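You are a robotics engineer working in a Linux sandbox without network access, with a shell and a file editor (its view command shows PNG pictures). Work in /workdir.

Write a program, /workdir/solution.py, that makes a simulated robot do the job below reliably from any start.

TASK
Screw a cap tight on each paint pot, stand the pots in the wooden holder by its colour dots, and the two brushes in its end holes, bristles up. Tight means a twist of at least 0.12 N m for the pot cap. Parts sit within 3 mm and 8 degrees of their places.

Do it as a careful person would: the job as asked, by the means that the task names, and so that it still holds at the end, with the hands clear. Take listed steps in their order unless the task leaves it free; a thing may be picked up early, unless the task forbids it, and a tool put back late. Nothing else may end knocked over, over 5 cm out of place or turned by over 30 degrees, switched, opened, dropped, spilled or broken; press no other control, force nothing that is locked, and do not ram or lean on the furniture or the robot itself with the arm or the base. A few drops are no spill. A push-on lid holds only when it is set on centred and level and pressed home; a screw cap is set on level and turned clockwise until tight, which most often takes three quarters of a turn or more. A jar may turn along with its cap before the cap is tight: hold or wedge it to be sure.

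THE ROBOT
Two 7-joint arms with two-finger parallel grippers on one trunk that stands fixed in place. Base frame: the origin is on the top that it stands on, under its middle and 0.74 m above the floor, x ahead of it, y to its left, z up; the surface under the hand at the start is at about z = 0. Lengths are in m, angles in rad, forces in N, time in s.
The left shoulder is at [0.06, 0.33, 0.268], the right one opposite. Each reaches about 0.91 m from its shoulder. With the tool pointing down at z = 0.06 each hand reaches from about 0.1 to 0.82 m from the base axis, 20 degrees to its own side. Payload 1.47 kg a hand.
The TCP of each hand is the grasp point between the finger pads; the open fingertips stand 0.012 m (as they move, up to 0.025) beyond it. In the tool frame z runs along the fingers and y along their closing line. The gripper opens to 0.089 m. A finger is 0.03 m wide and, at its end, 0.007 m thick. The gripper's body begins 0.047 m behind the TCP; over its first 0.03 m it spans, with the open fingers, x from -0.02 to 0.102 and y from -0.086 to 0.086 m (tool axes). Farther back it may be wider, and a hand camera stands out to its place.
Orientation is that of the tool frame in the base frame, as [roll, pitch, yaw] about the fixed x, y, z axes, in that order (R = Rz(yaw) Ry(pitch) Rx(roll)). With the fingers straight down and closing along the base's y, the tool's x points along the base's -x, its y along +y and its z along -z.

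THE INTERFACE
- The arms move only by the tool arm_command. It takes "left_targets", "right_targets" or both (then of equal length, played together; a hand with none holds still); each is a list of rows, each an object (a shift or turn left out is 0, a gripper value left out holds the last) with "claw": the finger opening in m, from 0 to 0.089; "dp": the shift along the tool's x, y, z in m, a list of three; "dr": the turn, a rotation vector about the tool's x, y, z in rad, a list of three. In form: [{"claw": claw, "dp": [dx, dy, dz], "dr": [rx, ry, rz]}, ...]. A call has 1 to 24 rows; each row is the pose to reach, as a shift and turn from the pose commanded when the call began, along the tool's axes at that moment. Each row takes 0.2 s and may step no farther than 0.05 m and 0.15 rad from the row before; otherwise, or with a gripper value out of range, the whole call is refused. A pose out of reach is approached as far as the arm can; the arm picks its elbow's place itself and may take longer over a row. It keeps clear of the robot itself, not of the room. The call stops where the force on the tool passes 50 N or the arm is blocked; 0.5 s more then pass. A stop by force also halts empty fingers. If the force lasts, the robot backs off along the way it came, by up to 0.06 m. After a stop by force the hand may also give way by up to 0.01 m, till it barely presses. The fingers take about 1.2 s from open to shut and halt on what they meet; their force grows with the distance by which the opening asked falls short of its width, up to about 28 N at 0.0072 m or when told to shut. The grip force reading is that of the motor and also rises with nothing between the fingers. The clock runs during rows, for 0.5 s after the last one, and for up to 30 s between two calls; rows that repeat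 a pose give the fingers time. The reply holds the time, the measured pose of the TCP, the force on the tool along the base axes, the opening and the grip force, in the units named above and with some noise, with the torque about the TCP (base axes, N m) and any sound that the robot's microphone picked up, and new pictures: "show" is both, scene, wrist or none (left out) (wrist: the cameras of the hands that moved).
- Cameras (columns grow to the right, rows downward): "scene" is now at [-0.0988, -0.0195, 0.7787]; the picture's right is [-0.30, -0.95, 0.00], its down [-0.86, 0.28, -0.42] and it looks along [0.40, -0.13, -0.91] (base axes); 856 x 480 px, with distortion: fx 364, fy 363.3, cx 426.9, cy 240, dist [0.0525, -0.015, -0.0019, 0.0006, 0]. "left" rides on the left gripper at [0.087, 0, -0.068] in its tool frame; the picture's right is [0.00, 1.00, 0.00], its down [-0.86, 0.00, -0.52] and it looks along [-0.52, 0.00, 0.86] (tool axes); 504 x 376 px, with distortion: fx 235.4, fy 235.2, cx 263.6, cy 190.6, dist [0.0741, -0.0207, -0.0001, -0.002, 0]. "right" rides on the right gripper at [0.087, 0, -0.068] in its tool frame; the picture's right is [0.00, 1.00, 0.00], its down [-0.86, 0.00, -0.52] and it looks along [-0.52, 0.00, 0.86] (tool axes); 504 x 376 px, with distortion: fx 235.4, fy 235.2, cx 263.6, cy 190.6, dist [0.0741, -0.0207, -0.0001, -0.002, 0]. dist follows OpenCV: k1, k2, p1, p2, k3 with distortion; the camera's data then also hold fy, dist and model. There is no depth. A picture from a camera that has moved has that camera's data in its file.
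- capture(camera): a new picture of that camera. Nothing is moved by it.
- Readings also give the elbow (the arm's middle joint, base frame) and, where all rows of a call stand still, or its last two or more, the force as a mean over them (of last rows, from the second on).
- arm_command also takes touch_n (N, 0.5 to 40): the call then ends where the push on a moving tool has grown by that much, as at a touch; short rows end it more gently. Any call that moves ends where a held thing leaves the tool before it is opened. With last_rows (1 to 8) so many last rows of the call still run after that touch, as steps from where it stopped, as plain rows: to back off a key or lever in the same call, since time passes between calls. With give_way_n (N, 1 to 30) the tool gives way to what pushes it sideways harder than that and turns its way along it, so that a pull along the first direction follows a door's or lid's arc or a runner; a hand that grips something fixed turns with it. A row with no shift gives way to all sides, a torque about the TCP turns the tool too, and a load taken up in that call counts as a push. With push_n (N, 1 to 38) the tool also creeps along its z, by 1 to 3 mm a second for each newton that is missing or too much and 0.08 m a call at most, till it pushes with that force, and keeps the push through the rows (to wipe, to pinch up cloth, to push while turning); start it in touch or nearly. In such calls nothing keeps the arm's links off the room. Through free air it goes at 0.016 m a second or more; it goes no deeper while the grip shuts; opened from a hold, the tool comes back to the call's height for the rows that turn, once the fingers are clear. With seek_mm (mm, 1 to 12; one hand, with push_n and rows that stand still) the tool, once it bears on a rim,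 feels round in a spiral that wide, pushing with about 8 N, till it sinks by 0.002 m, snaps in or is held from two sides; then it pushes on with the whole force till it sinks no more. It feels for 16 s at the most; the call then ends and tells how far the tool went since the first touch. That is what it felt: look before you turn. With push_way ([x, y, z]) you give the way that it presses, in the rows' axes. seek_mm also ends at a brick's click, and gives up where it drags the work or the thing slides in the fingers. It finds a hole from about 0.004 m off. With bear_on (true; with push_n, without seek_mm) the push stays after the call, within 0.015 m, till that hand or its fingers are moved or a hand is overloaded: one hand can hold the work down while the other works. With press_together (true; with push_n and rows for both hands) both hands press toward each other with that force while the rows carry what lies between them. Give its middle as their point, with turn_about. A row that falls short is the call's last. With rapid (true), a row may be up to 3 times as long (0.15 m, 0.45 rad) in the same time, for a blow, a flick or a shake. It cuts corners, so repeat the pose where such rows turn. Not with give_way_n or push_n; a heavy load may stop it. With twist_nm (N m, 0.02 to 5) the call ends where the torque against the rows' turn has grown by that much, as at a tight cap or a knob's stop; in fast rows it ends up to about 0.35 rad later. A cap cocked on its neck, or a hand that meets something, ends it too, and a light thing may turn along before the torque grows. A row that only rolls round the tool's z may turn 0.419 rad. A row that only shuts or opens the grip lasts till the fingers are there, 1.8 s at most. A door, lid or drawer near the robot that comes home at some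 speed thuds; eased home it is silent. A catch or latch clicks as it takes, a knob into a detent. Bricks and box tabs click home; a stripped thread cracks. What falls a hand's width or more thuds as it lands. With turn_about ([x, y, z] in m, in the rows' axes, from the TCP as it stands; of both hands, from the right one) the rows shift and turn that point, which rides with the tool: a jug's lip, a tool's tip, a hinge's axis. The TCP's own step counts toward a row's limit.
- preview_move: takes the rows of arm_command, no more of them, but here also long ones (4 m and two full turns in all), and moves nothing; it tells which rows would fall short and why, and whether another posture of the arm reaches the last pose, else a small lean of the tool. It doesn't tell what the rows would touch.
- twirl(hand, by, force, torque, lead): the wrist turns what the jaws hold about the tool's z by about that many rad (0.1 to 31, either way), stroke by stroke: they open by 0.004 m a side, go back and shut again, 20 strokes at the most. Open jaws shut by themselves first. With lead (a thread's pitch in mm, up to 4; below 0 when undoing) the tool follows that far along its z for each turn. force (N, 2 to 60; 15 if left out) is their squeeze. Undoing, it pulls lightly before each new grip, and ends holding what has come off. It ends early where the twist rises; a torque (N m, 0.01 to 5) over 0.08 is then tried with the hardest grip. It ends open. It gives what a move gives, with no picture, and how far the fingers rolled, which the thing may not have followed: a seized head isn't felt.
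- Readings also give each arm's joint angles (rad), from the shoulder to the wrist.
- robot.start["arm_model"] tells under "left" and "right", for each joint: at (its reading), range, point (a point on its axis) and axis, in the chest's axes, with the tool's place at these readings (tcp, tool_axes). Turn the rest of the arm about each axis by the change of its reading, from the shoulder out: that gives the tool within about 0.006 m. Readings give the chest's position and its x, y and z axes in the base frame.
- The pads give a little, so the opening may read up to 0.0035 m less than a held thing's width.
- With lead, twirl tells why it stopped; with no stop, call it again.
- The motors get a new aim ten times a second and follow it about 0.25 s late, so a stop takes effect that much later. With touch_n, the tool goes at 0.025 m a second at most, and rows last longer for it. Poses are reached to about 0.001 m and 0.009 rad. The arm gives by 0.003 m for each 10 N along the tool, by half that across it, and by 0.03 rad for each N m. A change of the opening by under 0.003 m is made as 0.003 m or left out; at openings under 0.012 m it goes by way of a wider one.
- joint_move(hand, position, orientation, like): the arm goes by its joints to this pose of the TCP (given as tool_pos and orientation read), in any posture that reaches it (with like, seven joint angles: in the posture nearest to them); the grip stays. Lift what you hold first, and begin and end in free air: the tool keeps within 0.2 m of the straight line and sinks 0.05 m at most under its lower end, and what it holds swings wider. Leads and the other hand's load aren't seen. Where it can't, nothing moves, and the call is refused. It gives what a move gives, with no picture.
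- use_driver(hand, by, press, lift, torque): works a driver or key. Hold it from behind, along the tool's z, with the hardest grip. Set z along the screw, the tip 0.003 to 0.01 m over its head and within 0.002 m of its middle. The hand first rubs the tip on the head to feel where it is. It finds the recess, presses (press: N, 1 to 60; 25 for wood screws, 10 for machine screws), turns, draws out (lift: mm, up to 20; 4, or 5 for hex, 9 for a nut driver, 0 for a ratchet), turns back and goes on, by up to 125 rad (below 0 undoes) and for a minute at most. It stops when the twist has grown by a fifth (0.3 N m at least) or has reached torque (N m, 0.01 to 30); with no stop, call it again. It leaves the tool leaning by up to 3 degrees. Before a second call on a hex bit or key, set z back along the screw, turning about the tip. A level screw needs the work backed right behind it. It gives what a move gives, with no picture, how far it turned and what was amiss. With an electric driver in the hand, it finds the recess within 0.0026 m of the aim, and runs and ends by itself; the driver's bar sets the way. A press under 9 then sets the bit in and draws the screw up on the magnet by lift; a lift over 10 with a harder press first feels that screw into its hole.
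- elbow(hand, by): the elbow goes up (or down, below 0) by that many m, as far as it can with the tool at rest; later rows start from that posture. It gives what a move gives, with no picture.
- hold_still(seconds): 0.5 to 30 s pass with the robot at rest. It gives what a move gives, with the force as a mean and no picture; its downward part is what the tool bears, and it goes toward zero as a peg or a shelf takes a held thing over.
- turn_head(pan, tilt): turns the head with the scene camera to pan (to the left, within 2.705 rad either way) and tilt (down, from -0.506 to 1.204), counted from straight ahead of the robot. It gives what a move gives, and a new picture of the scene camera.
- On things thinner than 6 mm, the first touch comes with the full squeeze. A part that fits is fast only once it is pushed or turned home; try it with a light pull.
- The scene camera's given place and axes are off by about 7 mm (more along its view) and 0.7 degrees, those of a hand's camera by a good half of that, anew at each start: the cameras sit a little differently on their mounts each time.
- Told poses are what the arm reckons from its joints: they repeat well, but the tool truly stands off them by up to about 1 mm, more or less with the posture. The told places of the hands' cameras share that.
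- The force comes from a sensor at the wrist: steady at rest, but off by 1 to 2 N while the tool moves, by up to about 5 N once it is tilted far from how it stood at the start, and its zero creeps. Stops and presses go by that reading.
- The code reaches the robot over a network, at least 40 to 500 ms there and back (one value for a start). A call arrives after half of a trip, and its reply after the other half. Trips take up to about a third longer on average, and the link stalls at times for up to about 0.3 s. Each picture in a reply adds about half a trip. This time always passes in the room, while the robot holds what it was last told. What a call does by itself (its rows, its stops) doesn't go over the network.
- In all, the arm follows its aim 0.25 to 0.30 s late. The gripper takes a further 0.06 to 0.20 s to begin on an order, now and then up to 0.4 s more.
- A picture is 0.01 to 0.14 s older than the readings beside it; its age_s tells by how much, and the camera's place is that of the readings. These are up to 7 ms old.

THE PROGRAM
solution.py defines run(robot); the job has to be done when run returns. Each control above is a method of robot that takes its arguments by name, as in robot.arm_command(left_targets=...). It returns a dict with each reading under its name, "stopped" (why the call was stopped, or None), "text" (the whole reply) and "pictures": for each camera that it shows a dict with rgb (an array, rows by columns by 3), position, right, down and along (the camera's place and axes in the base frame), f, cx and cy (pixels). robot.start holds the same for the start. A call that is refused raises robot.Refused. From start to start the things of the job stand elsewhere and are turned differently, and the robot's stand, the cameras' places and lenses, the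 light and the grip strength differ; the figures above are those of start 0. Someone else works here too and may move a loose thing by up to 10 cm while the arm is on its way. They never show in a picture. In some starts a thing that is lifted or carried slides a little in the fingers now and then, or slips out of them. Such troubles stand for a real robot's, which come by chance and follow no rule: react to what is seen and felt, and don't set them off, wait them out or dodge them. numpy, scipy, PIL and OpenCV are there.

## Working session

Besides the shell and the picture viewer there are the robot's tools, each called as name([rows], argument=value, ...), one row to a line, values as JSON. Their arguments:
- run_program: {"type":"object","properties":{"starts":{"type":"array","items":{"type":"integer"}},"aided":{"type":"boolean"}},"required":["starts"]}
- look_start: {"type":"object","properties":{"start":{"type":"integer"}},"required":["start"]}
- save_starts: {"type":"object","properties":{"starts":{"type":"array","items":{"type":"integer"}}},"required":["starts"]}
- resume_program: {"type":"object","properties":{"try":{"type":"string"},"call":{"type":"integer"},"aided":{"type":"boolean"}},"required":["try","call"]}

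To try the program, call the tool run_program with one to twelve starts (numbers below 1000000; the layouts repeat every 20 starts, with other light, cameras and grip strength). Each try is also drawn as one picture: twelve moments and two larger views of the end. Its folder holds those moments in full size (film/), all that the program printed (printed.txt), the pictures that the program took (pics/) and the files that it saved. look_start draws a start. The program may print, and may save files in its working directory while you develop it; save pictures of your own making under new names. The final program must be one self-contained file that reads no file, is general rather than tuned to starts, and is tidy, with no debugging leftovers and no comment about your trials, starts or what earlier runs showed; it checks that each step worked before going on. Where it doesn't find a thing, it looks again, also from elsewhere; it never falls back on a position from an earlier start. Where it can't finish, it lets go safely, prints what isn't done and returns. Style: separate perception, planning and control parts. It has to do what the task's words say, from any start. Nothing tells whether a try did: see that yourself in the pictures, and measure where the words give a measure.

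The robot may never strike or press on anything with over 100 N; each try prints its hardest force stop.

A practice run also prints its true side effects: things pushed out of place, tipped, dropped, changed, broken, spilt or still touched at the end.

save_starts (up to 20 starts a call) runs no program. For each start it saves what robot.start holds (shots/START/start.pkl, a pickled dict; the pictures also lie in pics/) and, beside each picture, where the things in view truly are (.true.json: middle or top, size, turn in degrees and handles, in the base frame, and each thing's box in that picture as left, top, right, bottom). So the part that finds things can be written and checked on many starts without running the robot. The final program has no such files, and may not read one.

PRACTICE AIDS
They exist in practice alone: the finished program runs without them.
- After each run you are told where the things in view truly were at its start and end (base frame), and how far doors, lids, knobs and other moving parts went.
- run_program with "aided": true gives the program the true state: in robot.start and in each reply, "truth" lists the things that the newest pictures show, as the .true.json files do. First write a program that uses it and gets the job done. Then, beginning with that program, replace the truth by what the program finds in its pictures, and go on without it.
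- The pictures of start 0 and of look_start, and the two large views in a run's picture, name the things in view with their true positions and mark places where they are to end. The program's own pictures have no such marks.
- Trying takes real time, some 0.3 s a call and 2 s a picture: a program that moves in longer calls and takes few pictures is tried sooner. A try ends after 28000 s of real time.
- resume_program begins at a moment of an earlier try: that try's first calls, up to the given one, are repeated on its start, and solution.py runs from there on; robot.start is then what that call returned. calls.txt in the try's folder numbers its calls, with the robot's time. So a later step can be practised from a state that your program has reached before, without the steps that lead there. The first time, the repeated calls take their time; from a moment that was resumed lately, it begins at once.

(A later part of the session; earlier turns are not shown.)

```bash
cd /workdir && cat src/e_world.py
```

```text
@dataclass(eq=False)
class Thing:
    """A cap, a brush, or a pot, which goes by the name of its paint."""
    name: str
    pose: Pose = None
    stage: Stage = None

    def __str__(self):
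        return f"{self.name} pot" if self.name in PAINTS else self.name

    @property
    def shape(self):
        return POTS[self.name, self.stage] if self.name in PAINTS else CAP if self.name == "cap" else BRUSH

    @property
    def foot(self):
        return self.pose.pos - self.shape.length / 2 * self.pose.z

    @property
    def solid(self):
        return Solid(self.pose, (self.shape.radius, self.shape.radius, self.shape.length / 2), cylinder=True)

    @property
    def cap(self):
        """The cap of a capped pot."""
        return Thing("cap", self.pose.shifted((self.shape.length - CAP.length) / 2 * self.pose.z))

    def restage(self, stage):
        foot, self.stage = self.foot, stage
        self.pose = self.pose.shifted(foot - self.foot)


@dataclass
class Seat:
    """A place for a thing: where its foot goes, in the frame of the host, how far under a rim that is, and its axis."""
    host: object
    foot: np.ndarray
    depth: float = 0.0
    axis: tuple = (0.0, 0.0, 1.0)

    @staticmethod
    def in_holder(holder, hole):
        return Seat(holder, hole - HOLE_DEPTH * UP, HOLE_DEPTH)

    @staticmethod
    def on_pot(pot):
        return Seat(pot, (pot.shape.length / 2 - NECK_DEPTH) * UP, NECK_DEPTH)

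    def pose_for(self, shape):
        axis = np.array(self.axis)
        return Pose.along(self.host.pose.place(self.foot) + shape.length / 2 * axis, axis)

    def holds(self, thing):
        """A pot that is sunk in a socket has no play, so an offset to the side is mostly an error of measurement."""
        sideways = 1.0 if thing.shape is BRUSH else 0.6
        offset = (thing.pose.pos - self.pose_for(thing.shape).pos) * [sideways, sideways, 1.0]
        return norm(offset) < 0.003 and thing.pose.tilt < math.radians(7)


def tint_of(rgb):
    """Red and blue against green, on a scale that hardly changes with the light."""
    return np.log((rgb[..., [0, 2]] + 8) / (rgb[..., [1]] + 8))


def paint_misfits(views, pot):
    """For each paint, how far the tint of a pot's body is from it; sheen and shade may make the body paler."""
    points, normals = pot.shape.skin[pot.name]
    points, normals = pot.pose.place(points), unit(normals @ pot.pose.axes.T)
    tints = []
    for view in views:
        shown = view.shows(points) & (np.sum(normals * unit(view.pos - points), 1) > 0.4)
        if pot.stage:
            shown &= ~pot.cap.solid.hides(view.pos, points)
        tints += list(tint_of(view.sample(view.project(points))[shown]))
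    tint, paler = np.median(tints or [(0.0, 0.0)], 0), np.linspace(0.6, 1.0, 9)[:, None]
    return {paint: np.hypot(*(paler * tint_of(np.array(rgb)) - tint).T).min() for paint, rgb in PAINTS.items()}


def right_way_round(views, pose):
    """A cap's pose with the axis towards its closed end. At the open end the inside is darker than the rim."""
    hollow = 0.0
    for view in views:
        facing = unit(view.pos - pose.pos) @ pose.z
        end = np.sign(facing) * CAP.length / 2 * UP
        rim, inside = (pose.place(end + radius * spokes(24)) for radius in (0.0152, 0.0115))
        shown = view.shows(rim)
        if abs(facing) > 0.4 and shown.mean() > 0.5:
            bright, dark = (view.sample(view.project(points))[shown, 0] + 1 for points in (rim, inside))
            hollow += np.sign(facing) * np.clip(np.median(bright / dark) - 1.1, -0.2, 0.2)
    return Pose.along(pose.pos, -pose.z if hollow > 0 else pose.z)


def colour_spots(view, colour, grid):
    """The points of a level grid round which the picture shows the most of a colour, best first."""
    image = cv2.GaussianBlur(view.like(colour, grid) * view.shows(grid).astype(np.float32), (0, 0), 1.5)
    peaks = (image == cv2.dilate(image, np.ones((9, 9)))) & (image > 0.4)
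    return grid[peaks][np.argsort(-image[peaks])][:12]


def likely_pose(views, view, kind, spot):
    """The way of standing or lying near a spot in one picture that the colours agree with best; None if none."""
    shape, steps = kind.shape, np.arange(-0.015, 0.016, 0.003)
    standing = [level_pose(x, y, 0.0) for x, y in itertools.product(steps, steps)]
    on_head = [Pose.along(pose.pos, -UP) for pose in standing]
    lying = [Pose.along(along * way + across * np.cross(UP, way), way)
             for way in spokes(48 if shape is BRUSH else 16) for across in (-0.004, 0.0, 0.004)
             for along in np.arange(-0.4 * shape.length, 0.4 * shape.length, 0.006)]
    guesses = []
    for poses, bonus in [(standing, 0.05), (lying, 0.0)] + [(on_head, -0.05)] * (kind.stage == Stage.SCREWED):
        lowest = shape.reach_down(poses[0].z)
        centres, axes = stacked(poses)
        centres += view.slide(spot, MAT_TOP + lowest + 0.004)
        match = shape.match(view, centres, axes)[0]
        if match.max() > 0.45:
            best = match.argmax()
            heights = lowest + np.arange(0.0, 0.06, 0.003)
            poses = [Pose(centre, axes[best]) for centre in view.slide(centres[best], heights)]
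            guesses += zip(shape.agreement(views, poses) + bonus - 0.5 * heights, poses)
    return max(guesses, key=lambda guess: guess[0])[1] if guesses else None


class World:
    """What is known about the kit."""

    def __init__(self):
        self.mat = self.holder = None
        self.things = []
        self.rests = []          # the blocks on which the brushes lay

    def named(self, name):
        return [thing for thing in self.things if thing.name == name]

    def handy_caps(self):
        """The loose caps that lie with their open end down, and not on a pot."""
        return [cap for cap in self.named("cap") if cap.pose.tilt < 1.0 and cap.pose.pos[2] < HOLDER_TOP + CAP.length]

    def missing(self):
        capped = sum(bool(thing.stage) for thing in self.things)
        return len(self.things) + capped < 2 * len(PAINTS) + len(END_HOLES)

    def solids(self, without=()):
        """Everything that stands on the mat and the table."""
        return [item.solid for item in (self.holder, *self.things) if item not in without] + [self.mat.leaflet]

    def ground_gap(self, points):
        return np.minimum(points[..., 2], self.mat.solid.distance(points))

    def floor_under(self, point):
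        if self.holder.solid.distance(at_height(point, MAT_TOP)) < 1e-4:
            holes = self.holder.pose.place(np.r_[SOCKETS, END_HOLES])
            return HOLDER_TOP - HOLE_DEPTH * any(apart(point, hole) < 0.004 for hole in holes)
        return MAT_TOP * (self.mat.solid.distance(at_height(point, 0.0)) < 0)

    def seated(self):
        """The things that stand in the holder."""
        seats = [Seat.in_holder(self.holder, hole) for hole in np.r_[SOCKETS, END_HOLES]]
        return [thing for thing in self.things if any(seat.holds(thing) for seat in seats)]

    def in_the_way(self, thing, seat):
        """The other things that take up the room which a thing needs on a seat."""
        there = Thing(thing.name, seat.pose_for(thing.shape), thing.stage)
        return [other for other in self.things if other not in (thing, seat.host) and any(
            a.solid.distance(b.pose.place(b.shape.hull)).min() < 0.001 for a, b in ((there, other), (other, there)))]

    def shift_holder(self, pose):
        """Takes a new pose for the holder; what stands in it goes along."""
        for thing in self.seated():
            thing.pose = pose @ self.holder.pose.inverse() @ thing.pose
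        self.holder.pose = pose

    def take_stock(self, views):
        """Finds all pots, brushes and loose caps anew.

        A pot in the holder hides its paint, so it is known by the socket that it was stood in.
        """
        seated, self.things = [thing for thing in self.seated() if thing.stage], []
        for pot in seated:
            merit, pot.pose = self._judge([view.among(self.solids()) for view in views], pot.shape, pot.pose)
            if merit > 0.45:
                self.things.append(pot)
        for pot in self._find_pots(views):
            if pot.stage:
                self._part_cocked_cap(views, pot)
        for hole in END_HOLES:
            self._find_brush_in(views, Seat.in_holder(self.holder, hole))
        self._find_more(views, "brush", "green", len(END_HOLES))
        self._find_more(views, "cap", "cap", len(PAINTS) - sum(bool(thing.stage) for thing in self.things))
        resting = [brush for brush in self.named("brush") if abs(brush.pose.pos[2] - REST_HEIGHT) < 0.005]
        self.rests = self.rests or [
            Solid(level_pose(*at_height(brush.foot + along * brush.pose.z, 0.013), azimuth_of(brush.pose.z)),
                  (0.004, 0.014, 0.013)) for brush in resting for along in (0.013, 0.096)]

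    def _find_brush_in(self, views, seat):
        """Adds the brush that stands or leans in an end hole, if there is one."""
        views, upright = [view.among(self.solids()) for view in views], seat.pose_for(BRUSH)
        leaning = [upright.turned(0.14 * axis, self.holder.pose.place(seat.foot)) for axis in spokes(12)]
        pose, fit = BRUSH.fit(views, BRUSH.best_of(views, [upright, *leaning]), 0.001, 0.03)
        if math.sqrt(fit.support * BRUSH.agreement(views, [pose])[0]) > 0.42:
            self.things.append(Thing("brush", pose))

    def _find_pots(self, views):
        """Adds and returns the pots that are not yet known. The paints are dealt out among them all at once."""
        paints, found = [paint for paint in PAINTS if not self.named(paint)], []
        for paint in paints:
            kinds = [Thing(paint, stage=stage) for stage in (Stage.OPEN, Stage.CAPPED, Stage.SCREWED)]
            found += self._search(views, kinds, paint, SOCKETS)
        found, pots = self._distinct(found), []
        screened = [[view.among(self.solids() + [other.solid for _, other in found if other is not pot])
                     for view in views] for _, pot in found]
        costs = np.zeros((len(found), len(paints)))
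        for row, ((merit, pot), seen_by) in enumerate(zip(found, screened)):
            misfits = self._misfits(seen_by, pot)
            costs[row] = [min(misfits[paint], 0.4) - merit * (misfits[paint] < 0.4) for paint in paints]
        for row, column in zip(*linear_sum_assignment(costs)):
            if costs[row, column] < 0:
                pots.append(Thing(paints[column], found[row][1].pose, found[row][1].stage))
        self.things += pots
        return pots

    def _misfits(self, views, pot):
        """How badly each paint suits a pot. A capped pot in a socket hides its paint and goes by the dot beside it."""
        if not pot.stage or self.floor_under(pot.foot) != HOLDER_TOP - HOLE_DEPTH:
            return paint_misfits(views, pot)
        sockets = zip(self.holder.paints, self.holder.pose.place(SOCKETS))
        return {paint: 0.15 if apart(pot.foot, socket) < 0.01 else 0.35 for paint, socket in sockets}

    def _part_cocked_cap(self, views, pot):
        """A cap that sits askew on its pot counts as a loose one."""
        views, cap = [view.among(self.solids(without=[pot])) for view in views], pot.cap.pose
        _, square = CAP.fit(views, cap, (0.001, 0.001, 0.003), 0.0)
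        trials = [CAP.fit(views, cap.turned(0.25 * axis), 0.002, 0.2) for axis in spokes(4)]
        pose, askew = max(trials, key=lambda trial: trial[1].support)
        if angle_between(pose.z, cap.z) > 0.15 and askew.support > max(square.support + 0.1, 0.6):
            pot.restage(Stage.OPEN)
            self.things.append(Thing("cap", Pose.along(pose.pos, pose.z)))

    def _find_more(self, views, name, colour, count):
        """Adds caps or brushes until there are `count` of them."""
        wanted = count - len(self.named(name))
        if wanted > 0:
            self.things += [thing for _, thing in self._distinct(self._search(views, [Thing(name)], colour))[:wanted]]

    def _search(self, views, kinds, colour, holes=()):
        """What may be a thing of one of these kinds, where its colour shows or in a hole, as (merit, thing)."""
        views = [view.among(self.solids()) for view in views]
        grid = self.mat.pose.place(level_grid((-0.45, MAT_SIZE[0] / 2), (-0.45, 0.45), 0.013, 0.003))
        found = []

        def consider(guesses):
            trials = [(*self._judge(views, kind.shape, pose), kind) for kind, pose in guesses if pose]
            if trials:
                merit, pose, kind = max(trials, key=lambda trial: trial[0])
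                found.append((merit, Thing(kind.name, pose, kind.stage)))

        for view in views:
            for spot in colour_spots(view, colour, grid):
                sight = view.slide(spot, np.arange(0, 0.16, 0.004))
                if not any(merit > 0.6 and thing.solid.distance(sight).min() < 0.004 for merit, thing in found):
                    consider((kind, likely_pose(views, view, kind, spot)) for kind in kinds)
        for hole in holes:
            consider((kind, Seat.in_holder(self.holder, hole).pose_for(kind.shape)) for kind in kinds)
        return found

    def _distinct(self, found):
        """The finds that are good and do not lie within a better one or a known thing, best first."""
        kept = []
        for merit, thing in sorted(found, key=lambda item: -item[0]):
            others = self.things + [other for _, other in kept]
            if merit > 0.45 and all(other.solid.distance(thing.pose.pos) > 0.004 for other in others):
                kept.append((merit, thing))
        return kept

    def _judge(self, views, shape, guess):
        """Fits a shape near a guess; returns how well it explains the pictures, and its pose."""
        showing = [view for view in views if shape.match(view, *stacked([guess]))[0][0] > 0.35]
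        if not showing or shape.agreement(views, [guess])[0] < 0.45:
            return 0.0, guess
        if shape is BRUSH:
            guess = shape.lengthwise(showing, shape.polished(showing, guess, 0.003, 0.06))
        rough = shape.polished(showing, guess, 0.002, 0.004 / shape.length)
        pose, support = self._settle(showing, shape, rough, guess.tilt)
        return math.sqrt(support * shape.agreement(views, [pose])[0]), pose

    def _settle(self, views, shape, rough, tilt):
        """The pose near a rough one at which a shape's outline fits, and its support; level poses are favoured."""
        floor = self.floor_under(rough.pos)
        level = []
        if shape is CAP or math.sin(tilt) < 0.3:
            standing = Pose.along(views[0].slide(rough.pos, floor + shape.length / 2), UP if tilt < 2.0 else -UP)
            level.append(shape.fit(views, standing, (0.003, 0.003, 0.0), 0.0))
        for height in (floor + shape.radius, REST_HEIGHT) if shape is BRUSH else ():
            if abs(rough.z[2]) < 0.1 and abs(rough.pos[2] - height) < 0.0045:
                lying = Pose.along(views[0].slide(rough.pos, height), at_height(rough.z, 0.0))
                level.append(shape.fit(views, lying, (0.003, 0.003, 0.0), (0.0, 0.0, 0.1)))
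        free = [shape.fit(views, rough, 0.003, 0.15, reaches=(4, 2.5, 1.5))]
        if shape is CAP and max(fit.support for _, fit in level + free) < 0.85:
            free += [shape.fit(views, level_pose(*rough.pos).turned(0.45 * axis), 0.003, 0.2) for axis in spokes(5)]
        trials = []
        for odds, fits in ((1.0, level), (0.9, free)):
            for pose, fit in fits:
                rests = shape is BRUSH or self._at_rest(shape, pose, views[0].screens)
                trials.append((odds * fit.support * (1.0 if rests else 0.7), pose))
        support, pose = max(trials, key=lambda trial: trial[0])
        return right_way_round(views, pose) if shape is CAP else pose, support

    def _at_rest(self, shape, pose, others):
        """Whether a thing could stay so: it is borne on all sides of its middle and sunk into nothing."""
        if pose.tilt < 1e-3 and self.floor_under(pose.pos) == HOLDER_TOP - HOLE_DEPTH:
            return True
        hull = pose.place(shape.hull)
        gap = np.min([self.ground_gap(hull)] + [solid.distance(hull) for solid in others], 0)
        borne = (hull[gap < 0.002] - pose.pos) @ spokes(12).T
        return bool(gap.min() > -0.003 and np.all(np.max(borne, 0, initial=-1.0) > -0.004))

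    def track_holder(self, view, spot, screens):
        """Measures the holder anew in a close picture, most exactly round one spot of it."""
        view = view.among([*self.solids(without=[self.holder]), *screens])
        seen = Holder(self.holder.pose, self.holder.paints)
        if seen.refit([view], 0.003) < 0.5:
            raise Setback("the holder is not where it was")
        if apart(seen.pose.place(spot), self.holder.pose.place(spot)) < 0.0025:
            seen.pose = self.holder.pose
        seen.centre_on(view, spot)
        self.shift_holder(seen.pose)

    def track(self, view, item, screens=()):
        """Measures a thing anew in a close picture, near where it was."""
        view = view.among([*self.solids(without=[item]), *screens])
        steps = np.arange(-0.012, 0.013, 0.002)
        shifts = np.array([(x, y, 0.0) for x, y in itertools.product(steps, steps)])
        match = item.shape.match(view, *stacked([item.pose.shifted(shift) for shift in shifts]))[0]
        likeliest = shifts[np.argmax(match - 8 * np.linalg.norm(shifts, axis=1))]
        stages = [stage for stage in Stage if stage >= item.stage] if item.stage else [item.stage]
        trials = []
        for stage, shift in itertools.product(stages, [0 * X] + [likeliest] * (norm(likeliest) > 0.0025)):
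            seen = Thing(item.name, item.pose.shifted(shift), item.stage)
            seen.restage(stage)
            seen.pose, support = self._settle([view], seen.shape, seen.pose, seen.pose.tilt)
            trials.append((close_merit(view, seen.shape, seen.pose, support), seen))
        if item.shape is not BRUSH and math.sin(item.pose.tilt) > 0.1:        # one picture tells little about a tilt
            pose, fit = item.shape.fit([view], item.pose, (0.003, 0.003, 0.0), 0.0)
            trials.append((1.15 * close_merit(view, item.shape, pose, fit.support), Thing(item.name, pose, item.stage)))
        merit, seen = max(trials, key=lambda trial: trial[0])
        stayed = norm(seen.pose.pos - item.pose.pos) < 0.0025
        if merit < (0.4 if stayed else 0.55):        # a dark pot may show only half of its outline against the mat
            raise Setback(f"the {item} is not where it was")
        item.pose, item.stage = seen.pose, seen.stage


def close_merit(view, shape, pose, support):
    """How well a pose explains a close picture. Glare can wash the colours out, so the outline counts most."""
    return support * (0.8 + 0.2 * shape.agreement([view], [pose])[0])


def grip_in_view(view, shape, grip, measured):
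    """The pose in the tool's frame of the thing between the fingers.

    Edges behind the thing can lead a fit astray, so a grip that has been `measured` is kept while it explains the
    picture about as well. One picture tells little about depth, so unless the thing has plainly slid, the first one
    trusts the height at which it was taken, and later ones trust its distance from the camera.
    A cap's outline is much the same at any tilt, so it keeps the tilt at which it was taken.
    """
    def fitted(start, across, depth, tilt):
        trusted = unit((view.tool.local(view.pos) - start.pos if measured else UP @ view.tool.axes) * [1, 0, 1])
        axes = view.tool.axes @ np.c_[np.cross(Y, trusted), Y, trusted]
        aside = min(across, 0.0004)
        shifts, tilts = (across, aside, depth), (12 * aside, tilt, 12 * aside)
        pose, fit = shape.fit([view], view.tool @ start, shifts, tilts, axes)
        found = view.tool.inverse() @ pose
        return close_merit(view, shape, pose, fit.support) - 0.4 * angle_between(found.z, grip.z), found

    may_tilt = shape is not CAP
    kept, _ = fitted(grip, 0.0, 0.0, 0.0)
    merit, near = fitted(grip, 0.003, 0.0, 0.03 * may_tilt)
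    trials = [(0.45, grip), (kept + 0.14 * measured, grip), (merit + 0.06, near)]
    if max(kept, merit) < 0.7 or norm(near.pos - grip.pos) > 0.0015:
        pivot, slides = grip.pos + shape.held.mean() * grip.z, np.arange(-0.012, 0.013, 0.002)
        for angle in np.arange(-0.48, 0.49, 0.06) if may_tilt else (0.0,):
            grips = [grip.turned(angle * Y, pivot).shifted([x, 0.0, z]) for x, z in itertools.product(slides, slides)]
            match = shape.match(view, *stacked([view.tool @ other for other in grips]))[0]
            start = grips[np.argmax(match - 10 * np.hypot(*np.meshgrid(slides, slides)).ravel())]
            trials.append(fitted(start, 0.003, 0.003, 0.05 * may_tilt))
    return max(trials, key=lambda trial: trial[0])[1]
```

```bash
cd /workdir && cat src/g_plan.py
```

```text
# Degrees between the hand and the axis of a cap or pot; the last ones are for one that has fallen on its head.
LEANS = (0, 15, -15, 30, -30, 40, -40, 50, 60, 70, 80, 150, 165, 180, -130, -120)


@dataclass(eq=False)
class Reach:
    """A tool pose that one arm can take."""
    side: str
    tool: Pose
    joints: np.ndarray
    cost: float
    opening: float
    detour: float = 0.0      # the cost of getting there from the arm's present posture
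    sweep: float = 0.0       # how far the hand can turn clockwise from there


def cheapest(reaches, what):
    best = min(reaches, key=lambda reach: reach.cost + reach.detour, default=None)
    if best is None or not np.isfinite(best.cost):
        raise Setback(f"there is no way to {what}")
    return best


def can(plan, *arguments):
    """Whether a plan can be made."""
    try:
        plan(*arguments)
    except Setback:
        return False
    return True


def raised(pose, height):
    """The pose, lifted to a height if it is lower."""
    return pose.shifted(max(0.0, height - pose.pos[2]) * UP)


def drawn_back(tool, height):
    """The tool pose, raised to a height: along its own axis, but at 45 degrees if that is flatter."""
    way = at_height(-tool.z / max(-tool.z[2], norm(tool.z[:2])), 1.0)
    return tool.shifted(max(0.0, height - tool.pos[2]) * way)


def filled_in(postures):
    """Close-set postures along a path on which the joints turn evenly from one posture to the next."""
    legs = zip(postures, postures[1:])
    return np.concatenate([np.linspace(a, b, 2 + int(np.abs(b - a).sum() / 0.06)) for a, b in legs])


class Planner:
    """Chooses hands, grasps and paths. It reads the world and the arms' readings, and moves nothing."""

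    def __init__(self, start, world, arms):
        self.world, self.arms = world, arms
        self.chains = {side: Chain(start, side) for side in arms}
        self.failed = []         # reaches that were tried in vain
        self.engaged = None      # the side whose hand already stands over the thing to be taken
        self.parks = {}
        self.choose_parks()

    def choose_parks(self):
        """Where each hand waits: ahead of its shoulder and, once the mat is known, well beside that."""
        for side, chain in self.chains.items():
            beside = OUTWARD[side] * (self.world.mat.pose.pos[1] - chain.shoulder[1]) + 0.46 if self.world.mat else 0.0
            place = chain.shoulder + 0.28 * X + OUTWARD[side] * np.clip(beside, 0.06, 0.24) * Y
            tool = Pose(at_height(place, 0.25), hand_axes(0.0))
            self.parks[side] = Reach(side, tool, chain.posture([tool])[0][0], 0.0, WIDE_OPEN)

    # ----- clearances

    def gaps(self, side, joints, on_tool, other_joints, without=()):
        """For each posture: the least gap to the ground, and the least gap to anything else."""
        centres, radii = self.chains[side].spheres(joints, on_tool)
        world, other = self.world, self.chains[OTHER[side]]
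        if world.mat is None:
            return np.full((2, len(joints)), 1.0)
        gap = np.full(centres.shape[:2], 1.0)
        for solid in world.solids(without) + world.rests + HEAD_POST + other.column:
            gap = np.minimum(gap, solid.distance(centres))
        x, y, z = np.moveaxis(world.mat.pose.local(centres), -1, 0)
        beside = MAT_SIZE[1] / 2 + WALL_BESIDE_MAT
        gap = np.minimum.reduce([gap, MAT_SIZE[0] / 2 - x, y + beside, np.maximum(beside - y, z - 0.15)])
        (others,), other_radii = other.spheres(other_joints[None], np.r_[HAND_BODY, FINGERS_BULK])
        other_radii[-len(FOREARM) - len(UPPER_ARM):] += ARMS_APART
        for centre, radius in zip(others, other_radii):
            gap = np.minimum(gap, np.linalg.norm(centres - centre, axis=-1) - radius)
        hand = slice(len(on_tool))
        for solid in self.chains[side].column:
            gap[:, hand] = np.minimum(gap[:, hand], solid.distance(centres[:, hand]))
        for index in range(-len(UPPER_ARM), 0):
            to_link = np.linalg.norm(centres[:, hand] - centres[:, [index]], axis=-1) - radii[index]
            gap[:, hand] = np.minimum(gap[:, hand], to_link)
        return (world.ground_gap(centres) - radii).min(1), (gap - radii).min(1)

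    def appraise(self, side, tools, opening, without=()):
        """A Reach for each tool pose, which is entered from above; the other arm is taken to be parked."""
        chain, hand = self.chains[side], hand_spheres(opening)
        joints, cost = chain.posture(tools)
        for share in (0.0, 0.2, 0.55, 1.0):
            live = np.flatnonzero(np.isfinite(cost))
            if len(live):
                poses = [drawn_back(tools[i], tools[i].pos[2] + share * (JUMP_HEIGHT - tools[i].pos[2])) for i in live]
                above, reached = chain.solve(poses, joints[live])
                ground, gap = self.gaps(side, above, hand, self.parks[OTHER[side]].joints, without)
                free = reached & np.isfinite(chain.strain(above)) & (ground > 0.001) & (gap > 0.001)
                cost[live] += np.where(free, 0.7 * ramp(gap, 0.012, 0.0) ** 2, np.inf)
        for old in self.failed:
            pos, axes = stacked(tools)
            near = (old.side == side) * (np.linalg.norm(pos - old.tool.pos, axis=1) < 0.03)
            cost += 0.8 * near * ramp(np.sum(axes * old.tool.axes, (1, 2)), 2.2, 3.0)
        detours = 0.03 * np.abs(joints - self.arms[side].joints).sum(1) + (self.engaged == OTHER[side])
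        return [Reach(side, tool, angles, price + (math.pi - tool.tilt), opening, detour)
                for tool, angles, price, detour in zip(tools, joints, cost, detours)]

    # ----- taking and placing

    def grasps(self, thing, deepest):
        """Ways to take a thing at most so far behind the fingertips: (lean against its axis, tool pose, cost)."""
        shape, tip = thing.shape, fingertip(thing.shape.width)
        frame = Pose.along(thing.pose.pos + shape.held.mean() * thing.pose.z, thing.pose.z)
        contacts = np.array([(x, 0.0, tip - depth) for x in (0.0, 0.008, -0.008, 0.011, -0.011, 0.014, -0.014)
                             for depth in (0.009, 0.007, 0.0045, 0.003, 0.0015) if depth <= deepest])
        tips = np.array([(x, side * (shape.width / 2 + out), tip) for side in (1, -1) for out in (0.0, 0.013)
                         for x in np.linspace(-1, 1, 7) * FINGER_HALF_WIDTH])
        band = np.arange(*(shape.held - shape.held.mean()), 0.0005)
        for lean in np.radians((65, 75) if shape is BRUSH else LEANS):
            line = contacts[:, None] + band[:, None] * hand_axes(0.0, lean)[2]
            on_pad = 0.0005 * np.sum((line[..., 2] < tip) & (np.abs(line[..., 0]) < 0.0135), 1)
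            weakness = 2 * ramp(on_pad, 0.013, 0.0) + 40 * np.abs(contacts[:, 0]) + 10 * (contacts[:, 2] - tip + 0.009)
            for azimuth in np.radians(range(0, 360, 15)):
                axes = frame.axes @ hand_axes(azimuth, lean)
                if axes[2, 2] > -math.cos(math.radians(80 if shape is BRUSH else 68)) or abs(axes[2, 1]) > 0.55:
                    continue
                origins = frame.pos - contacts @ axes.T
                points = origins[:, None] + tips @ axes.T
                gap = np.minimum(self.world.ground_gap(points), self.world.holder.solid.distance(points)).min(1)
                if abs(lean) < 2.0:        # it is to be stood on its foot with this grip
                    gap = np.minimum(gap, ((points - thing.foot) @ thing.pose.z).min(1))
                costs = np.where((gap > 0.0015) & (on_pad > 0.004), weakness, np.inf)
                if np.isfinite(costs.min()):
                    yield lean, Pose(origins[costs.argmin()], axes), costs.min()

    def placings(self, side, shape, grip, seat):
        """Reaches that put a thing, held so, on a seat."""
        target = seat.pose_for(shape).shifted(0.002 * UP * (seat.depth == 0))
        tools = [target.turned(spin * target.z) @ grip.inverse() for spin in np.radians(range(0, 360, 15))]
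        without = [seat.host] if isinstance(seat.host, Thing) else []
        return self.appraise(side, tools, shape.width + 0.012, without)

    def delivery(self, side, seat):
        """The best Reach at a seat to which the arm can bring its load, and the tool pose a little above it."""
        load = self.arms[side].load
        reaches = self.placings(side, load.thing.shape, load.grip, seat)
        for reach in sorted(reaches, key=lambda reach: reach.cost + reach.detour)[:6]:
            above = reach.tool.shifted((seat.depth + 0.022) * UP)
            if np.isfinite(reach.cost) and can(self.route, reach, above):
                return reach, above
        raise Setback(f"there is no way to set down the {load.thing}")

    def transfer(self, thing, seat):
        """The best Reach to take a thing with, so that the same hand can put it on a seat.

        A close fit needs a cap or pot that was measured standing level, and a hand whose camera sees past it.
        """
        choices = []
        for spare, deepest, price in ((0.018, 0.009, 0.0), (0.009, 0.003, 0.4)):        # roomy, then cramped
            grasps = [grasp for grasp in self.grasps(thing, deepest)
                      if not seat.depth or thing.shape is BRUSH or (abs(grasp[0]) < 0.3 and thing.pose.tilt < 0.1)]
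            for side in self.arms if grasps else ():
                picks = self.appraise(side, [tool for _, tool, _ in grasps], thing.shape.width + spare, [thing])
                places = {}
                for (lean, tool, weakness), pick in zip(grasps, picks):
                    pick.cost += weakness + price
                    if pick.cost < min((choice.cost + choice.detour for choice in choices), default=np.inf):
                        if lean not in places:
                            places[lean] = self.placings(side, thing.shape, tool.inverse() @ thing.pose, seat)
                        pick.cost += min(place.cost + 0.08 * abs(place.joints[6] - pick.joints[6])
                                         for place in places[lean])
                        choices.append(pick)
            if any(choice.cost < 1.0 for choice in choices):
                break
        return cheapest(choices, f"move the {thing}")

    def free_seats(self, shape, axis=UP):
        """A few places on the mat with room round them, handiest first."""
        mat = self.world.mat
        middles = mat.pose.place(
            level_grid((0.035 - MAT_SIZE[0] / 2, mat.leaflet_foot - 0.03), (-0.24, 0.24), 0.0, 0.01).reshape(-1, 3))
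        middles[:, 2] += shape.reach_down(axis)
        points = middles + np.linspace(-0.5, 0.5, 7)[:, None, None] * shape.length * axis
        room = np.min([solid.distance(points).min(0) for solid in self.world.solids() + self.world.rests], 0)
        awkward = sum(np.abs(np.hypot(*(middles - chain.shoulder).T[:2]) - 0.42) for chain in self.chains.values())
        merit = np.where(room > shape.radius + 0.012, np.minimum(room, 0.06) - 0.1 * awkward, -np.inf)
        for _ in range(4):
            best = middles[merit.argmax()]
            if np.isfinite(merit.max()):
                yield Seat(mat, mat.pose.local(best - shape.length / 2 * axis), axis=tuple(axis))
            merit[np.linalg.norm(middles - best, axis=1) < 0.06] = -np.inf

    def seats_in_reach(self, thing, axes):
        """Free seats, with one of these axes, to which a thing can be taken."""
        return (seat for axis in axes for seat in self.free_seats(thing.shape, axis) if can(self.transfer, thing, seat))

    def handy_seats(self, thing):
        """Free seats at which a thing ends as it is best taken: a brush lying, a pot upright, a cap flat."""
        if thing.shape is BRUSH:
            return self.seats_in_reach(thing, (X, Y, -Y))
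        if thing.shape is CAP and thing.pose.tilt > 1.0:        # let go of aslant, a cap falls flat by itself
            return self.seats_in_reach(thing, [UP, *unit(UP + 0.55 * spokes(6))])
        return self.seats_in_reach(thing, [UP])

    def relay(self, thing):
        """A free seat to take a thing to. One that has fallen over may need several moves to be righted."""
        def ready(seat):
            return any(self.handy_seats(Thing(thing.name, seat.pose_for(thing.shape), thing.stage)))

        on_side = filter(ready, self.seats_in_reach(thing, spokes(8)))
        if thing.pose.tilt > 2.4:
            seats = itertools.chain(on_side, self.seats_in_reach(thing, [-UP]))
        else:
            seats = itertools.chain(self.handy_seats(thing), on_side if thing.pose.tilt > 1.0 else ())
        for seat in seats:
            return seat
        raise Setback(f"there is no way to move the {thing}")

    # ----- screwing

    def windings(self, side, pos, without, longest):
        """Reaches from which a hand, fingers down round a cap at `pos`, can turn clockwise."""
        step = math.radians(10)
        ring = self.appraise(side, [Pose(pos, hand_axes(-step * i)) for i in range(36)], CAP.width + 0.008, without)
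        for first, start in enumerate(ring):
            worst = start.cost
            for count in range(1, int(longest / step) + 1):
                last, now = ring[(first + count - 1) % 36], ring[(first + count) % 36]
                worst = max(worst, now.cost)
                if not np.isfinite(worst) or max(abs(now.joints[6]), abs(last.joints[6])) > WRIST_ROLL:
                    break
                cost = worst + 0.2 * start.cost + longest / (count * step)
                yield Reach(side, start.tool, start.joints, cost, start.opening, start.detour, count * step)

    def screwing(self, pot):
        """The best Reach to screw down the cap of a standing pot from."""
        shape = POTS[pot.name, pot.stage or Stage.CAPPED]
        pos = pot.foot + (shape.length / 2 + shape.held[0] - 0.002 + fingertip(CAP.width)) * UP
        return cheapest([reach for side in self.arms for reach in self.windings(side, pos, [pot], 3.3)],
                        f"turn the cap of the {pot}")

    def vise(self, side, pot, grip):
        """Where one hand holds a pot by its cap, in the air, so that the other can take its body from the side."""
        for height in (0.16, 0.19, 0.22):
            foot = np.array([0.27, 0.05 * OUTWARD[side], height])
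            if np.isfinite(self.steadying(OTHER[side], foot, 0.0).cost):
                pos = foot + (grip.pos[2] + pot.shape.length / 2) * UP
                return cheapest(self.windings(side, pos, [], 1.6), f"hold up the {pot}")
        raise Setback(f"there is no room to tighten the {pot}")

    def steadying(self, side, foot, back):
        """The Reach that takes a pot's body from the side, below the other hand's fingers, or stands `back` from it."""
        axes = hand_axes(OUTWARD[side] * math.pi / 2, math.radians(-80))
        tool = Pose(foot + 0.010 * UP - (0.012 + back) * axes[:, 2], axes)
        return self.appraise(side, [tool], VISE_OPENING)[0]

    # ----- looking and travelling

    def viewpoint(self, side, point, azimuth):
        """The Reach, fingers down over a point, with the camera near an azimuth; None if there is none."""
        offsets = (0.0, 0.3, -0.3, 0.6, -0.6)
        reaches = self.appraise(side, [Pose(point, hand_axes(azimuth + offset)) for offset in offsets], WIDE_OPEN)
        return next((reach for reach in reaches if reach.cost < 1.5), None)

    def route(self, reach, goal):
        """A clear path that rises, swings over, and comes down to a goal near a Reach.

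        Returns the postures of the swing, between which the joints turn evenly, and whether the change
        of posture is so big that it is to be made by the joints.
        """
        side = reach.side
        arm, chain = self.arms[side], self.chains[side]
        far = np.abs(arm.joints - reach.joints).max() > 0.7
        by_joints = (far and not arm.load) or angle_between(arm.tool.z, goal.z) > 0.8
        lowest = JUMP_HEIGHT if by_joints else (SAFE_HEIGHT + arm.hang()) * (apart(arm.tool.pos, goal.pos) > 0.03)
        on_tool = hand_spheres(arm.opening)
        if arm.load:
            on_tool = np.r_[on_tool, load_spheres(arm.load.thing.shape, arm.load.grip)]

        def gaps(postures):
            return np.minimum(*self.gaps(side, filled_in(postures), on_tool, self.arms[OTHER[side]].joints))

        start, end = chain.solve([arm.tool, goal], [arm.joints, reach.joints])[0]
        heights = [lowest] + [height for height in np.arange(0.11, 0.33, 0.035) if height > lowest]
        trials = []
        for detour, height in itertools.product((None, 0 * X, -0.05 * X, 0.05 * X), heights):
            ends = [drawn_back(arm.tool, height), drawn_back(goal, height)]
            (first,), up = chain.solve(ends[:1], [arm.joints], free_elbow=True)
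            (last,), over = chain.solve(ends[1:], [end])
            stops, midway = [first, last], True
            if detour is not None:
                middle = Pose((ends[0].pos + ends[1].pos) / 2 + detour, chain.poses([(first + last) / 2])[0].axes)
                (via,), midway = chain.solve([middle], [(first + last) / 2])
                stops.insert(1, via)
            if up and over and midway:
                rise, across, descent = (gaps(leg) for leg in ([start, first], stops, [last, end]))
                if rise.min() > min(0.002, rise[0]) - 0.001 and descent.min() > 0.0:
                    if across.min() > 0.012:
                        return stops, by_joints
                    trials.append((across.min(), stops))
        widest = max((gap for gap, _ in trials), default=0.0)
        if widest < 0.0005:
            raise Setback("there is no clear path")
        return next(stops for gap, stops in trials if gap > widest - 0.002), by_joints
```

```bash
cd /workdir && cat src/i_work.py
```

```text
TIGHT_TWIST = 0.25          # N m, twice what the task asks for
# Offsets at which a close fit is tried in turn; x lies towards the camera, the way it judges worst.
NUDGES = 0.0015 * np.array([0 * X, 0 * X, -X, X, Y, -Y])


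class Worker:
    """The skills. Each one checks what it did, and raises Setback if that is not as it should be."""

    def __init__(self, robot):
        self.rig = Rig(robot)
        self.arms = self.rig.arms
        self.world = World()
        self.planner = Planner(robot.start, self.world, self.arms)
        self.calibrated = False
        self.latest = None       # the Reach last made for

    # ----- getting about

    def travel(self, reach, goal=None):
        """Brings an arm to a Reach, or to a goal near it."""
        arm, chain, goal = self.arms[reach.side], self.planner.chains[reach.side], goal or reach.tool
        self.latest = reach
        stops, by_joints = self.planner.route(reach, goal)
        if not by_joints:
            arm.move(*[arm.corrected(pose) for pose in (*chain.poses(filled_in(stops)), goal)])
            return
        poses = chain.poses(stops)
        if arm.aim.pos[2] < poses[0].pos[2] - 0.003:
            arm.move(poses[0])
        for pose, joints in zip(poses[1:], stops[1:]):
            arm.jump(pose, joints)
        if goal.pos[2] < arm.aim.pos[2] - 0.003:
            arm.move(goal)

    def park(self, side):
        park = self.planner.parks[side]
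        if norm(self.arms[side].tool.pos - park.tool.pos) > 0.01 or turn_between(self.arms[side].tool, park.tool) > 0.1:
            self.travel(park)

    def employ(self, reach, goal=None):
        """Parks the other arm and brings this one, empty, to a Reach or to a goal near it."""
        self.park(OTHER[reach.side])
        try:
            self.travel(reach, goal)
        except Setback:
            self.park(reach.side)
            self.travel(reach, goal)
        return self.arms[reach.side]

    # ----- looking

    def survey(self):
        """Looks at the whole kit, with the scene camera and from several sides with the hands' cameras."""
        world = self.world
        for side in self.arms:
            self.park(side)
        scene = self.rig.look() if self.calibrated else self._find_kit()
        views = {side: self._tour(side, self._holder_stops(side)) for side in self.arms}
        if not self.calibrated:
            scene, views = self._calibrate(scene, views)
        views = [*views["left"], *views["right"]]
        holder = Holder.find(views, world.mat, world.holder.paints)
        if holder is None or holder.refit(views, 0.002) < 0.35:
            raise Setback("the holder was not found")
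        world.shift_holder(holder.pose)
        world.take_stock(views + [scene])
        for side in self.arms:
            if world.missing():
                views += self._tour(side, self._outer_stops(side))
                world.take_stock(views + [scene])

    def _find_kit(self):
        for gaze in (None, (0.0, 1.1), (-0.5, 1.0), (0.5, 1.0)):
            if gaze:
                self.rig.call("turn_head", pan=gaze[0], tilt=gaze[1])
            scene = self.rig.look()
            mat = Mat.find([scene])
            holder = mat and Holder.find([scene], mat)
            if holder:
                self.world.mat, self.world.holder = mat, holder
                return scene
        raise Setback("the mat with the holder was not found")

    def _holder_stops(self, side):
        low = 0.21 if self.calibrated else 0.15
        stops = ((0.0, 0.13, 0.21, 0.9), (-0.04, 0.0, low, -0.3), (0.0, 0.12, 0.21, -1.6), (0.02, -0.01, low, -2.9))
        return [(at_height(self.world.holder.pose.pos + x * X + OUTWARD[side] * y * Y, z), OUTWARD[side] * azimuth)
                for x, y, z, azimuth in stops]

    def _outer_stops(self, side):
        stops = ((-0.2, 0.08, 0.0), (-0.14, 0.22, 0.0), (0.0, 0.27, 1.6), (-0.02, 0.2, -1.6))
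        return [(at_height(self.world.mat.pose.place(x * X + OUTWARD[side] * y * Y), 0.24), OUTWARD[side] * azimuth)
                for x, y, azimuth in stops]

    def _tour(self, side, stops):
        views = []
        for point, azimuth in stops:
            reach = self.planner.viewpoint(side, point, azimuth)
            if reach:
                views.append(self.employ(reach).look())
        return views

    def _calibrate(self, scene, views):
        """Finds how the three cameras sit on their mounts; returns the pictures corrected for it."""
        world, rough = self.world, self.world.holder
        for side, arm in self.arms.items():
            mount = hand_camera_mount(views[side], world.mat, rough) if len(views[side]) > 2 else None
            if mount is None:
                raise Setback(f"the {side} hand's camera could not be set against the holder")
            arm.mount, views[side] = mount, [view.remounted(mount) for view in views[side]]
        close = [*views["left"], *views["right"]]
        mat, holder = Mat.find(close), Holder.find(close, world.mat)
        if not (mat and holder):
            raise Setback("the mat with the holder was not found")
        world.mat, world.holder = mat, holder
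        self.rig.scene_mount = scene_camera_mount(scene, [mat, holder], rough.pose.pos - holder.pose.pos)
        self.planner.choose_parks()
        self.calibrated = True
        return scene.remounted(self.rig.scene_mount), views

    def check_load(self, arm):
        """Measures anew how a thing sits in the fingers; returns the picture."""
        view, load = arm.look(), arm.load
        load.grip, load.measured = grip_in_view(view, load.thing.shape, load.grip, load.measured), True
        load.thing.pose = view.tool @ load.grip
        return view

    # ----- taking and placing

    def take(self, thing, plan):
        """Shuts a hand on a thing, after a close look; `plan` gives the Reach for the thing as it is known."""
        reach = plan()
        for _ in range(4):
            tips = reach.tool.place(hand_spheres(reach.opening)[:, :3])[:, 2].min()
            rise = max(SAFE_HEIGHT, thing.pose.pos[2] + thing.shape.reach_down(-thing.pose.z) + 0.02) - tips
            arm = self.employ(reach, drawn_back(reach.tool, reach.tool.pos[2] + rise))
            arm.open(reach.opening)
            self.world.track(arm.look(), thing)
            self.planner.engaged = reach.side
            last, reach = reach, plan()
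            self.planner.engaged = None
            if (reach.side == last.side and abs(reach.opening - last.opening) < 0.001
                    and apart(reach.tool.pos, last.tool.pos) < 0.012 and turn_between(reach.tool, last.tool) < 0.3):
                break
        else:
            raise Setback(f"the {thing} does not stay put")
        goal = arm.corrected(reach.tool)
        arm.move(drawn_back(goal, arm.aim.pos[2] - 0.008))
        if not arm.move(goal, step=0.01, touch_n=3.0) and arm.tool.pos[2] > reach.tool.pos[2] + 0.002:
            raise Setback(f"the fingers met something on the way to the {thing}")
        arm.clasp(thing.shape)
        return arm, reach

    def lift(self, arm, thing):
        """Lifts what the fingers are shut on, and looks how it hangs."""
        grip, mat = arm.tool.inverse() @ thing.pose, self.world.mat
        origin = Seat(mat, mat.pose.local(thing.foot), axis=tuple(thing.pose.z))
        arm.load = Load(thing, grip.shifted(-(grip.pos + thing.shape.held.mean() * grip.z)[1] * Y), origin)
        self.world.things.remove(thing)
        height = arm.aim.pos[2] + 0.04
        arm.move(drawn_back(arm.aim, height) if thing.shape is CAP else raised(arm.aim, height), step=0.02)
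        self.check_load(arm)

    def place(self, arm, seat):
        """Puts the thing in a hand on a seat and lets go of it."""
        thing = arm.load.thing
        for nudge in NUDGES if seat.depth else NUDGES[:2]:
            self.bring_over(arm, seat)
            if self.lower(arm, seat, turn(azimuth_of(arm.tool.axes[:, 0]) * UP) @ nudge):
                break
        else:
            if seat.host is not self.world.holder or not self.feel_in(arm, seat):
                raise Setback(f"the {thing} does not go home")
        thing.pose = seat.pose_for(thing.shape)
        self.world.things.append(thing)
        self.let_go(arm, thing.shape.width + 0.012)

    def seated_tool(self, arm, seat):
        """The tool pose at which the thing in the hand is on the seat."""
        held, target = arm.tool @ arm.load.grip, seat.pose_for(arm.load.thing.shape)
        return arm.tool.turned(swing(held.z, target.z), held.pos).shifted(target.pos - held.pos)

    def bring_over(self, arm, seat):
        """Brings the thing in a hand just over a seat's rim, by pictures that show both."""
        load, on_mat = arm.load, seat.host is self.world.mat
        for looks in range(8):
            goal = self.seated_tool(arm, seat).shifted((seat.depth + 0.004) * UP)
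            off, too_high = apart(goal.pos, arm.tool.pos), arm.tool.pos[2] - goal.pos[2]
            if off > 0.015 or turn_between(goal, arm.tool) > 0.12 or too_high > 0.04:
                self.travel(*self.planner.delivery(arm.side, seat))
            elif looks and (on_mat or (off < 0.002 and abs(too_high) < 0.003)):
                return
            elif looks:
                way = [arm.corrected(pose) for pose in (raised(goal, arm.tool.pos[2] - 0.008), goal)]
                if not arm.move(*way, step=0.005, touch_n=5.0):
                    raise Setback(f"the {load.thing} met something over its place")
            view = self.check_load(arm)
            if seat.host is self.world.holder:
                self.world.track_holder(view, seat.foot, [load.thing.solid])
            elif not on_mat:
                self.world.track(view, seat.host, [load.thing.solid])
        raise Setback(f"the {load.thing} could not be lined up")

    def lower(self, arm, seat, nudge):
        """Lowers the thing until it bears, and tells whether it is home; if not, raises it again."""
        goal = self.seated_tool(arm, seat).shifted(nudge)
        way = [arm.corrected(goal.shifted(height * UP)) for height in (seat.depth + 0.003, -0.006)]
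        push = 8.0 if seat.host is self.world.holder else 4.0        # a pot's chamfer needs a push to guide it in
        touched = not arm.move(*way, step=0.003 if seat.depth else 0.004, touch_n=push)
        if touched and arm.tool.pos[2] < goal.pos[2] + (0.003 if isinstance(seat.host, Thing) else 0.005):
            return True
        arm.move(arm.corrected(raised(arm.tool, goal.pos[2] + seat.depth + 0.004)))
        return False

    def feel_in(self, arm, seat):
        """Finds a hole in the holder by touch, and tells whether the thing is home."""
        self.bring_over(arm, seat)
        goal = self.seated_tool(arm, seat)
        if not arm.move(arm.corrected(goal), step=0.003, touch_n=2.0):
            arm.feel_down()
        return arm.tool.pos[2] < goal.pos[2] + 0.005

    def let_go(self, arm, opening):
        """Opens the fingers and draws them back."""
        arm.open(opening)
        back = arm.aim.shifted(-0.03 * arm.aim.z)
        arm.move(back, back.shifted(0.02 * UP), step=0.02)

    def carry(self, thing, seat):
        arm, _ = self.take(thing, partial(self.planner.transfer, thing, seat))
        self.lift(arm, thing)
        self.place(arm, seat)

    def set_aside(self, thing):
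        self.carry(thing, self.planner.relay(thing))

    def move_thing(self, thing, seat):
        """Takes a thing to a seat; by way of free places on the mat if no hand can do it in one go."""
        for other in self.world.in_the_way(thing, seat):
            self.set_aside(other)
        for _ in range(3):
            if not can(self.planner.transfer, thing, seat):
                self.set_aside(thing)
        self.carry(thing, seat)

    # ----- screwing

    def screw_tight(self, pot):
        """Runs a pot's cap down where the pot stands, then tightens it while the other hand holds the pot."""
        arm = self.run_down(pot)
        self.lift(arm, pot)
        turner = self.planner.vise(arm.side, pot, arm.load.grip)
        self.travel(turner)
        pot.pose = arm.tool @ arm.load.grip
        helper = self.arms[OTHER[arm.side]]
        helper.open(VISE_OPENING)
        self.travel(self.planner.steadying(helper.side, pot.foot, 0.11))
        self.check_load(arm)
        if pot.pose.tilt > 0.1 or apart(pot.pose.pos, arm.tool.pos) > 0.005:
            raise Setback(f"the {pot} hangs askew in the fingers")
        standoff = helper.aim
        try:
            hold = helper.corrected(self.planner.steadying(helper.side, pot.foot, 0.0).tool)
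            helper.move(hold.shifted(-0.05 * hold.z), step=0.02)
            if not helper.move(hold, step=0.01, touch_n=4.0):
                raise Setback(f"the second hand met something on the way to the {pot}")
            self.tighten(pot, arm, helper, turner.sweep)
        finally:
            helper.open(VISE_OPENING)
            helper.move(standoff)
        self.park(helper.side)
        self.place(arm, arm.load.origin)

    @staticmethod
    def stroke(start, sweep, step):
        """Poses that turn the hand clockwise and follow the thread."""
        return [start.turned(-angle * UP).shifted(-angle * THREAD_LEAD * UP)
                for angle in np.linspace(0, sweep, math.ceil(sweep / step) + 1)]

    def run_down(self, pot):
        """Turns a cap, stroke by stroke, until it is seen to be most of the way down; returns the arm that holds it."""
        turned = 0.0
        while turned < 2.5 * math.tau:
            arm, reach = self.take(pot, partial(self.planner.screwing, pot))
            start, top = arm.aim, arm.tool.pos[2]
            pressing = start.shifted(-0.004 * UP)        # this keeps the pot from turning along
            arm.follow(self.stroke(pressing, reach.sweep, 0.14), twist_nm=TIGHT_TWIST)
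            arm.move(Pose(start.pos - (top - arm.tool.pos[2]) * UP, arm.aim.axes))
            if pot.stage >= Stage.NEARLY_DOWN:
                pot.restage(Stage.SCREWED)
                return arm
            self.let_go(arm, reach.opening)
            turned += reach.sweep
        raise Setback(f"the cap of the {pot} does not go down its thread")

    def tighten(self, pot, arm, helper, longest):
        """The helper takes the pot's body; the cap is turned in small steps until both wrists feel the twist."""
        def twists():
            return np.array([arm.twist_about(pot.pose.pos), -helper.twist_about(pot.pose.pos)])

        start, rest = arm.aim, twists()
        helper.clasp(POTS[pot.name, Stage.OPEN])
        for _ in range(50):
            twist, left = min(twists() - rest), longest - turn_between(start, arm.aim)
            if twist >= TIGHT_TWIST:
                return
            if left < 0.1:
                self.take_again(arm, start)
            else:
                arm.follow(self.stroke(arm.aim, min(0.06 + 0.9 * (TIGHT_TWIST - max(twist, 0.0)), left), 0.06)[1:])
        raise Setback(f"the cap of the {pot} does not come tight")

    @staticmethod
    def take_again(arm, start):
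        """Lets go of the cap while the other hand holds the pot, turns back, and takes the cap again."""
        load = arm.load
        arm.open(VISE_OPENING)
        try:
            arm.move(Pose(arm.aim.pos, start.axes))
        finally:
            arm.clasp(CAP)
            arm.load = load

    # ----- after a setback

    def recover(self):
        """Notes what was tried in vain, puts down what a hand still holds, and gets both hands clear."""
        self.planner.engaged = None
        if self.latest:
            self.planner.failed.append(self.latest)
        for arm in sorted(self.arms.values(), key=lambda arm: arm.load is not None):
            if arm.load:
                self.unload(arm)
            self.withdraw(arm)

    def unload(self, arm):
        """Puts a thing down where it was taken, or else on a free place; at worst it is lowered until it touches."""
        shape = arm.load.thing.shape
        seats = [arm.load.origin, *self.planner.free_seats(shape, X if shape is BRUSH else UP)]
        for seat in seats:
            if arm.load and arm.holds(shape):
                with suppress(Setback):
                    self.place(arm, seat)
        for seat in seats if arm.load and arm.holds(shape) else ():
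            with suppress(Setback):
                self.travel(*self.planner.delivery(arm.side, replace(seat, foot=seat.foot + 0.03 * UP)))
                break
        held, arm.load = arm.load and arm.opening > 0.004, None
        if held:
            with suppress(Setback):
                arm.move(Pose(at_height(arm.aim.pos, 0.0), arm.aim.axes), step=0.005, touch_n=3.0)

    def withdraw(self, arm):
        """Parks an empty hand; where no path is found or the arm balks, it first edges away."""
        if arm.shut:
            arm.open(arm.opening + 0.008)
        park = self.planner.parks[arm.side]
        for way in (-arm.tool.z, UP, unit(park.tool.pos - arm.tool.pos), UP):
            if arm.tool.pos[2] > 0.12:
                with suppress(Setback):
                    return self.park(arm.side)
            with suppress(Setback):
                arm.move(arm.aim.shifted(0.05 * way), step=0.01, touch_n=5.0)
        arm.jump(park.tool, park.joints)
```

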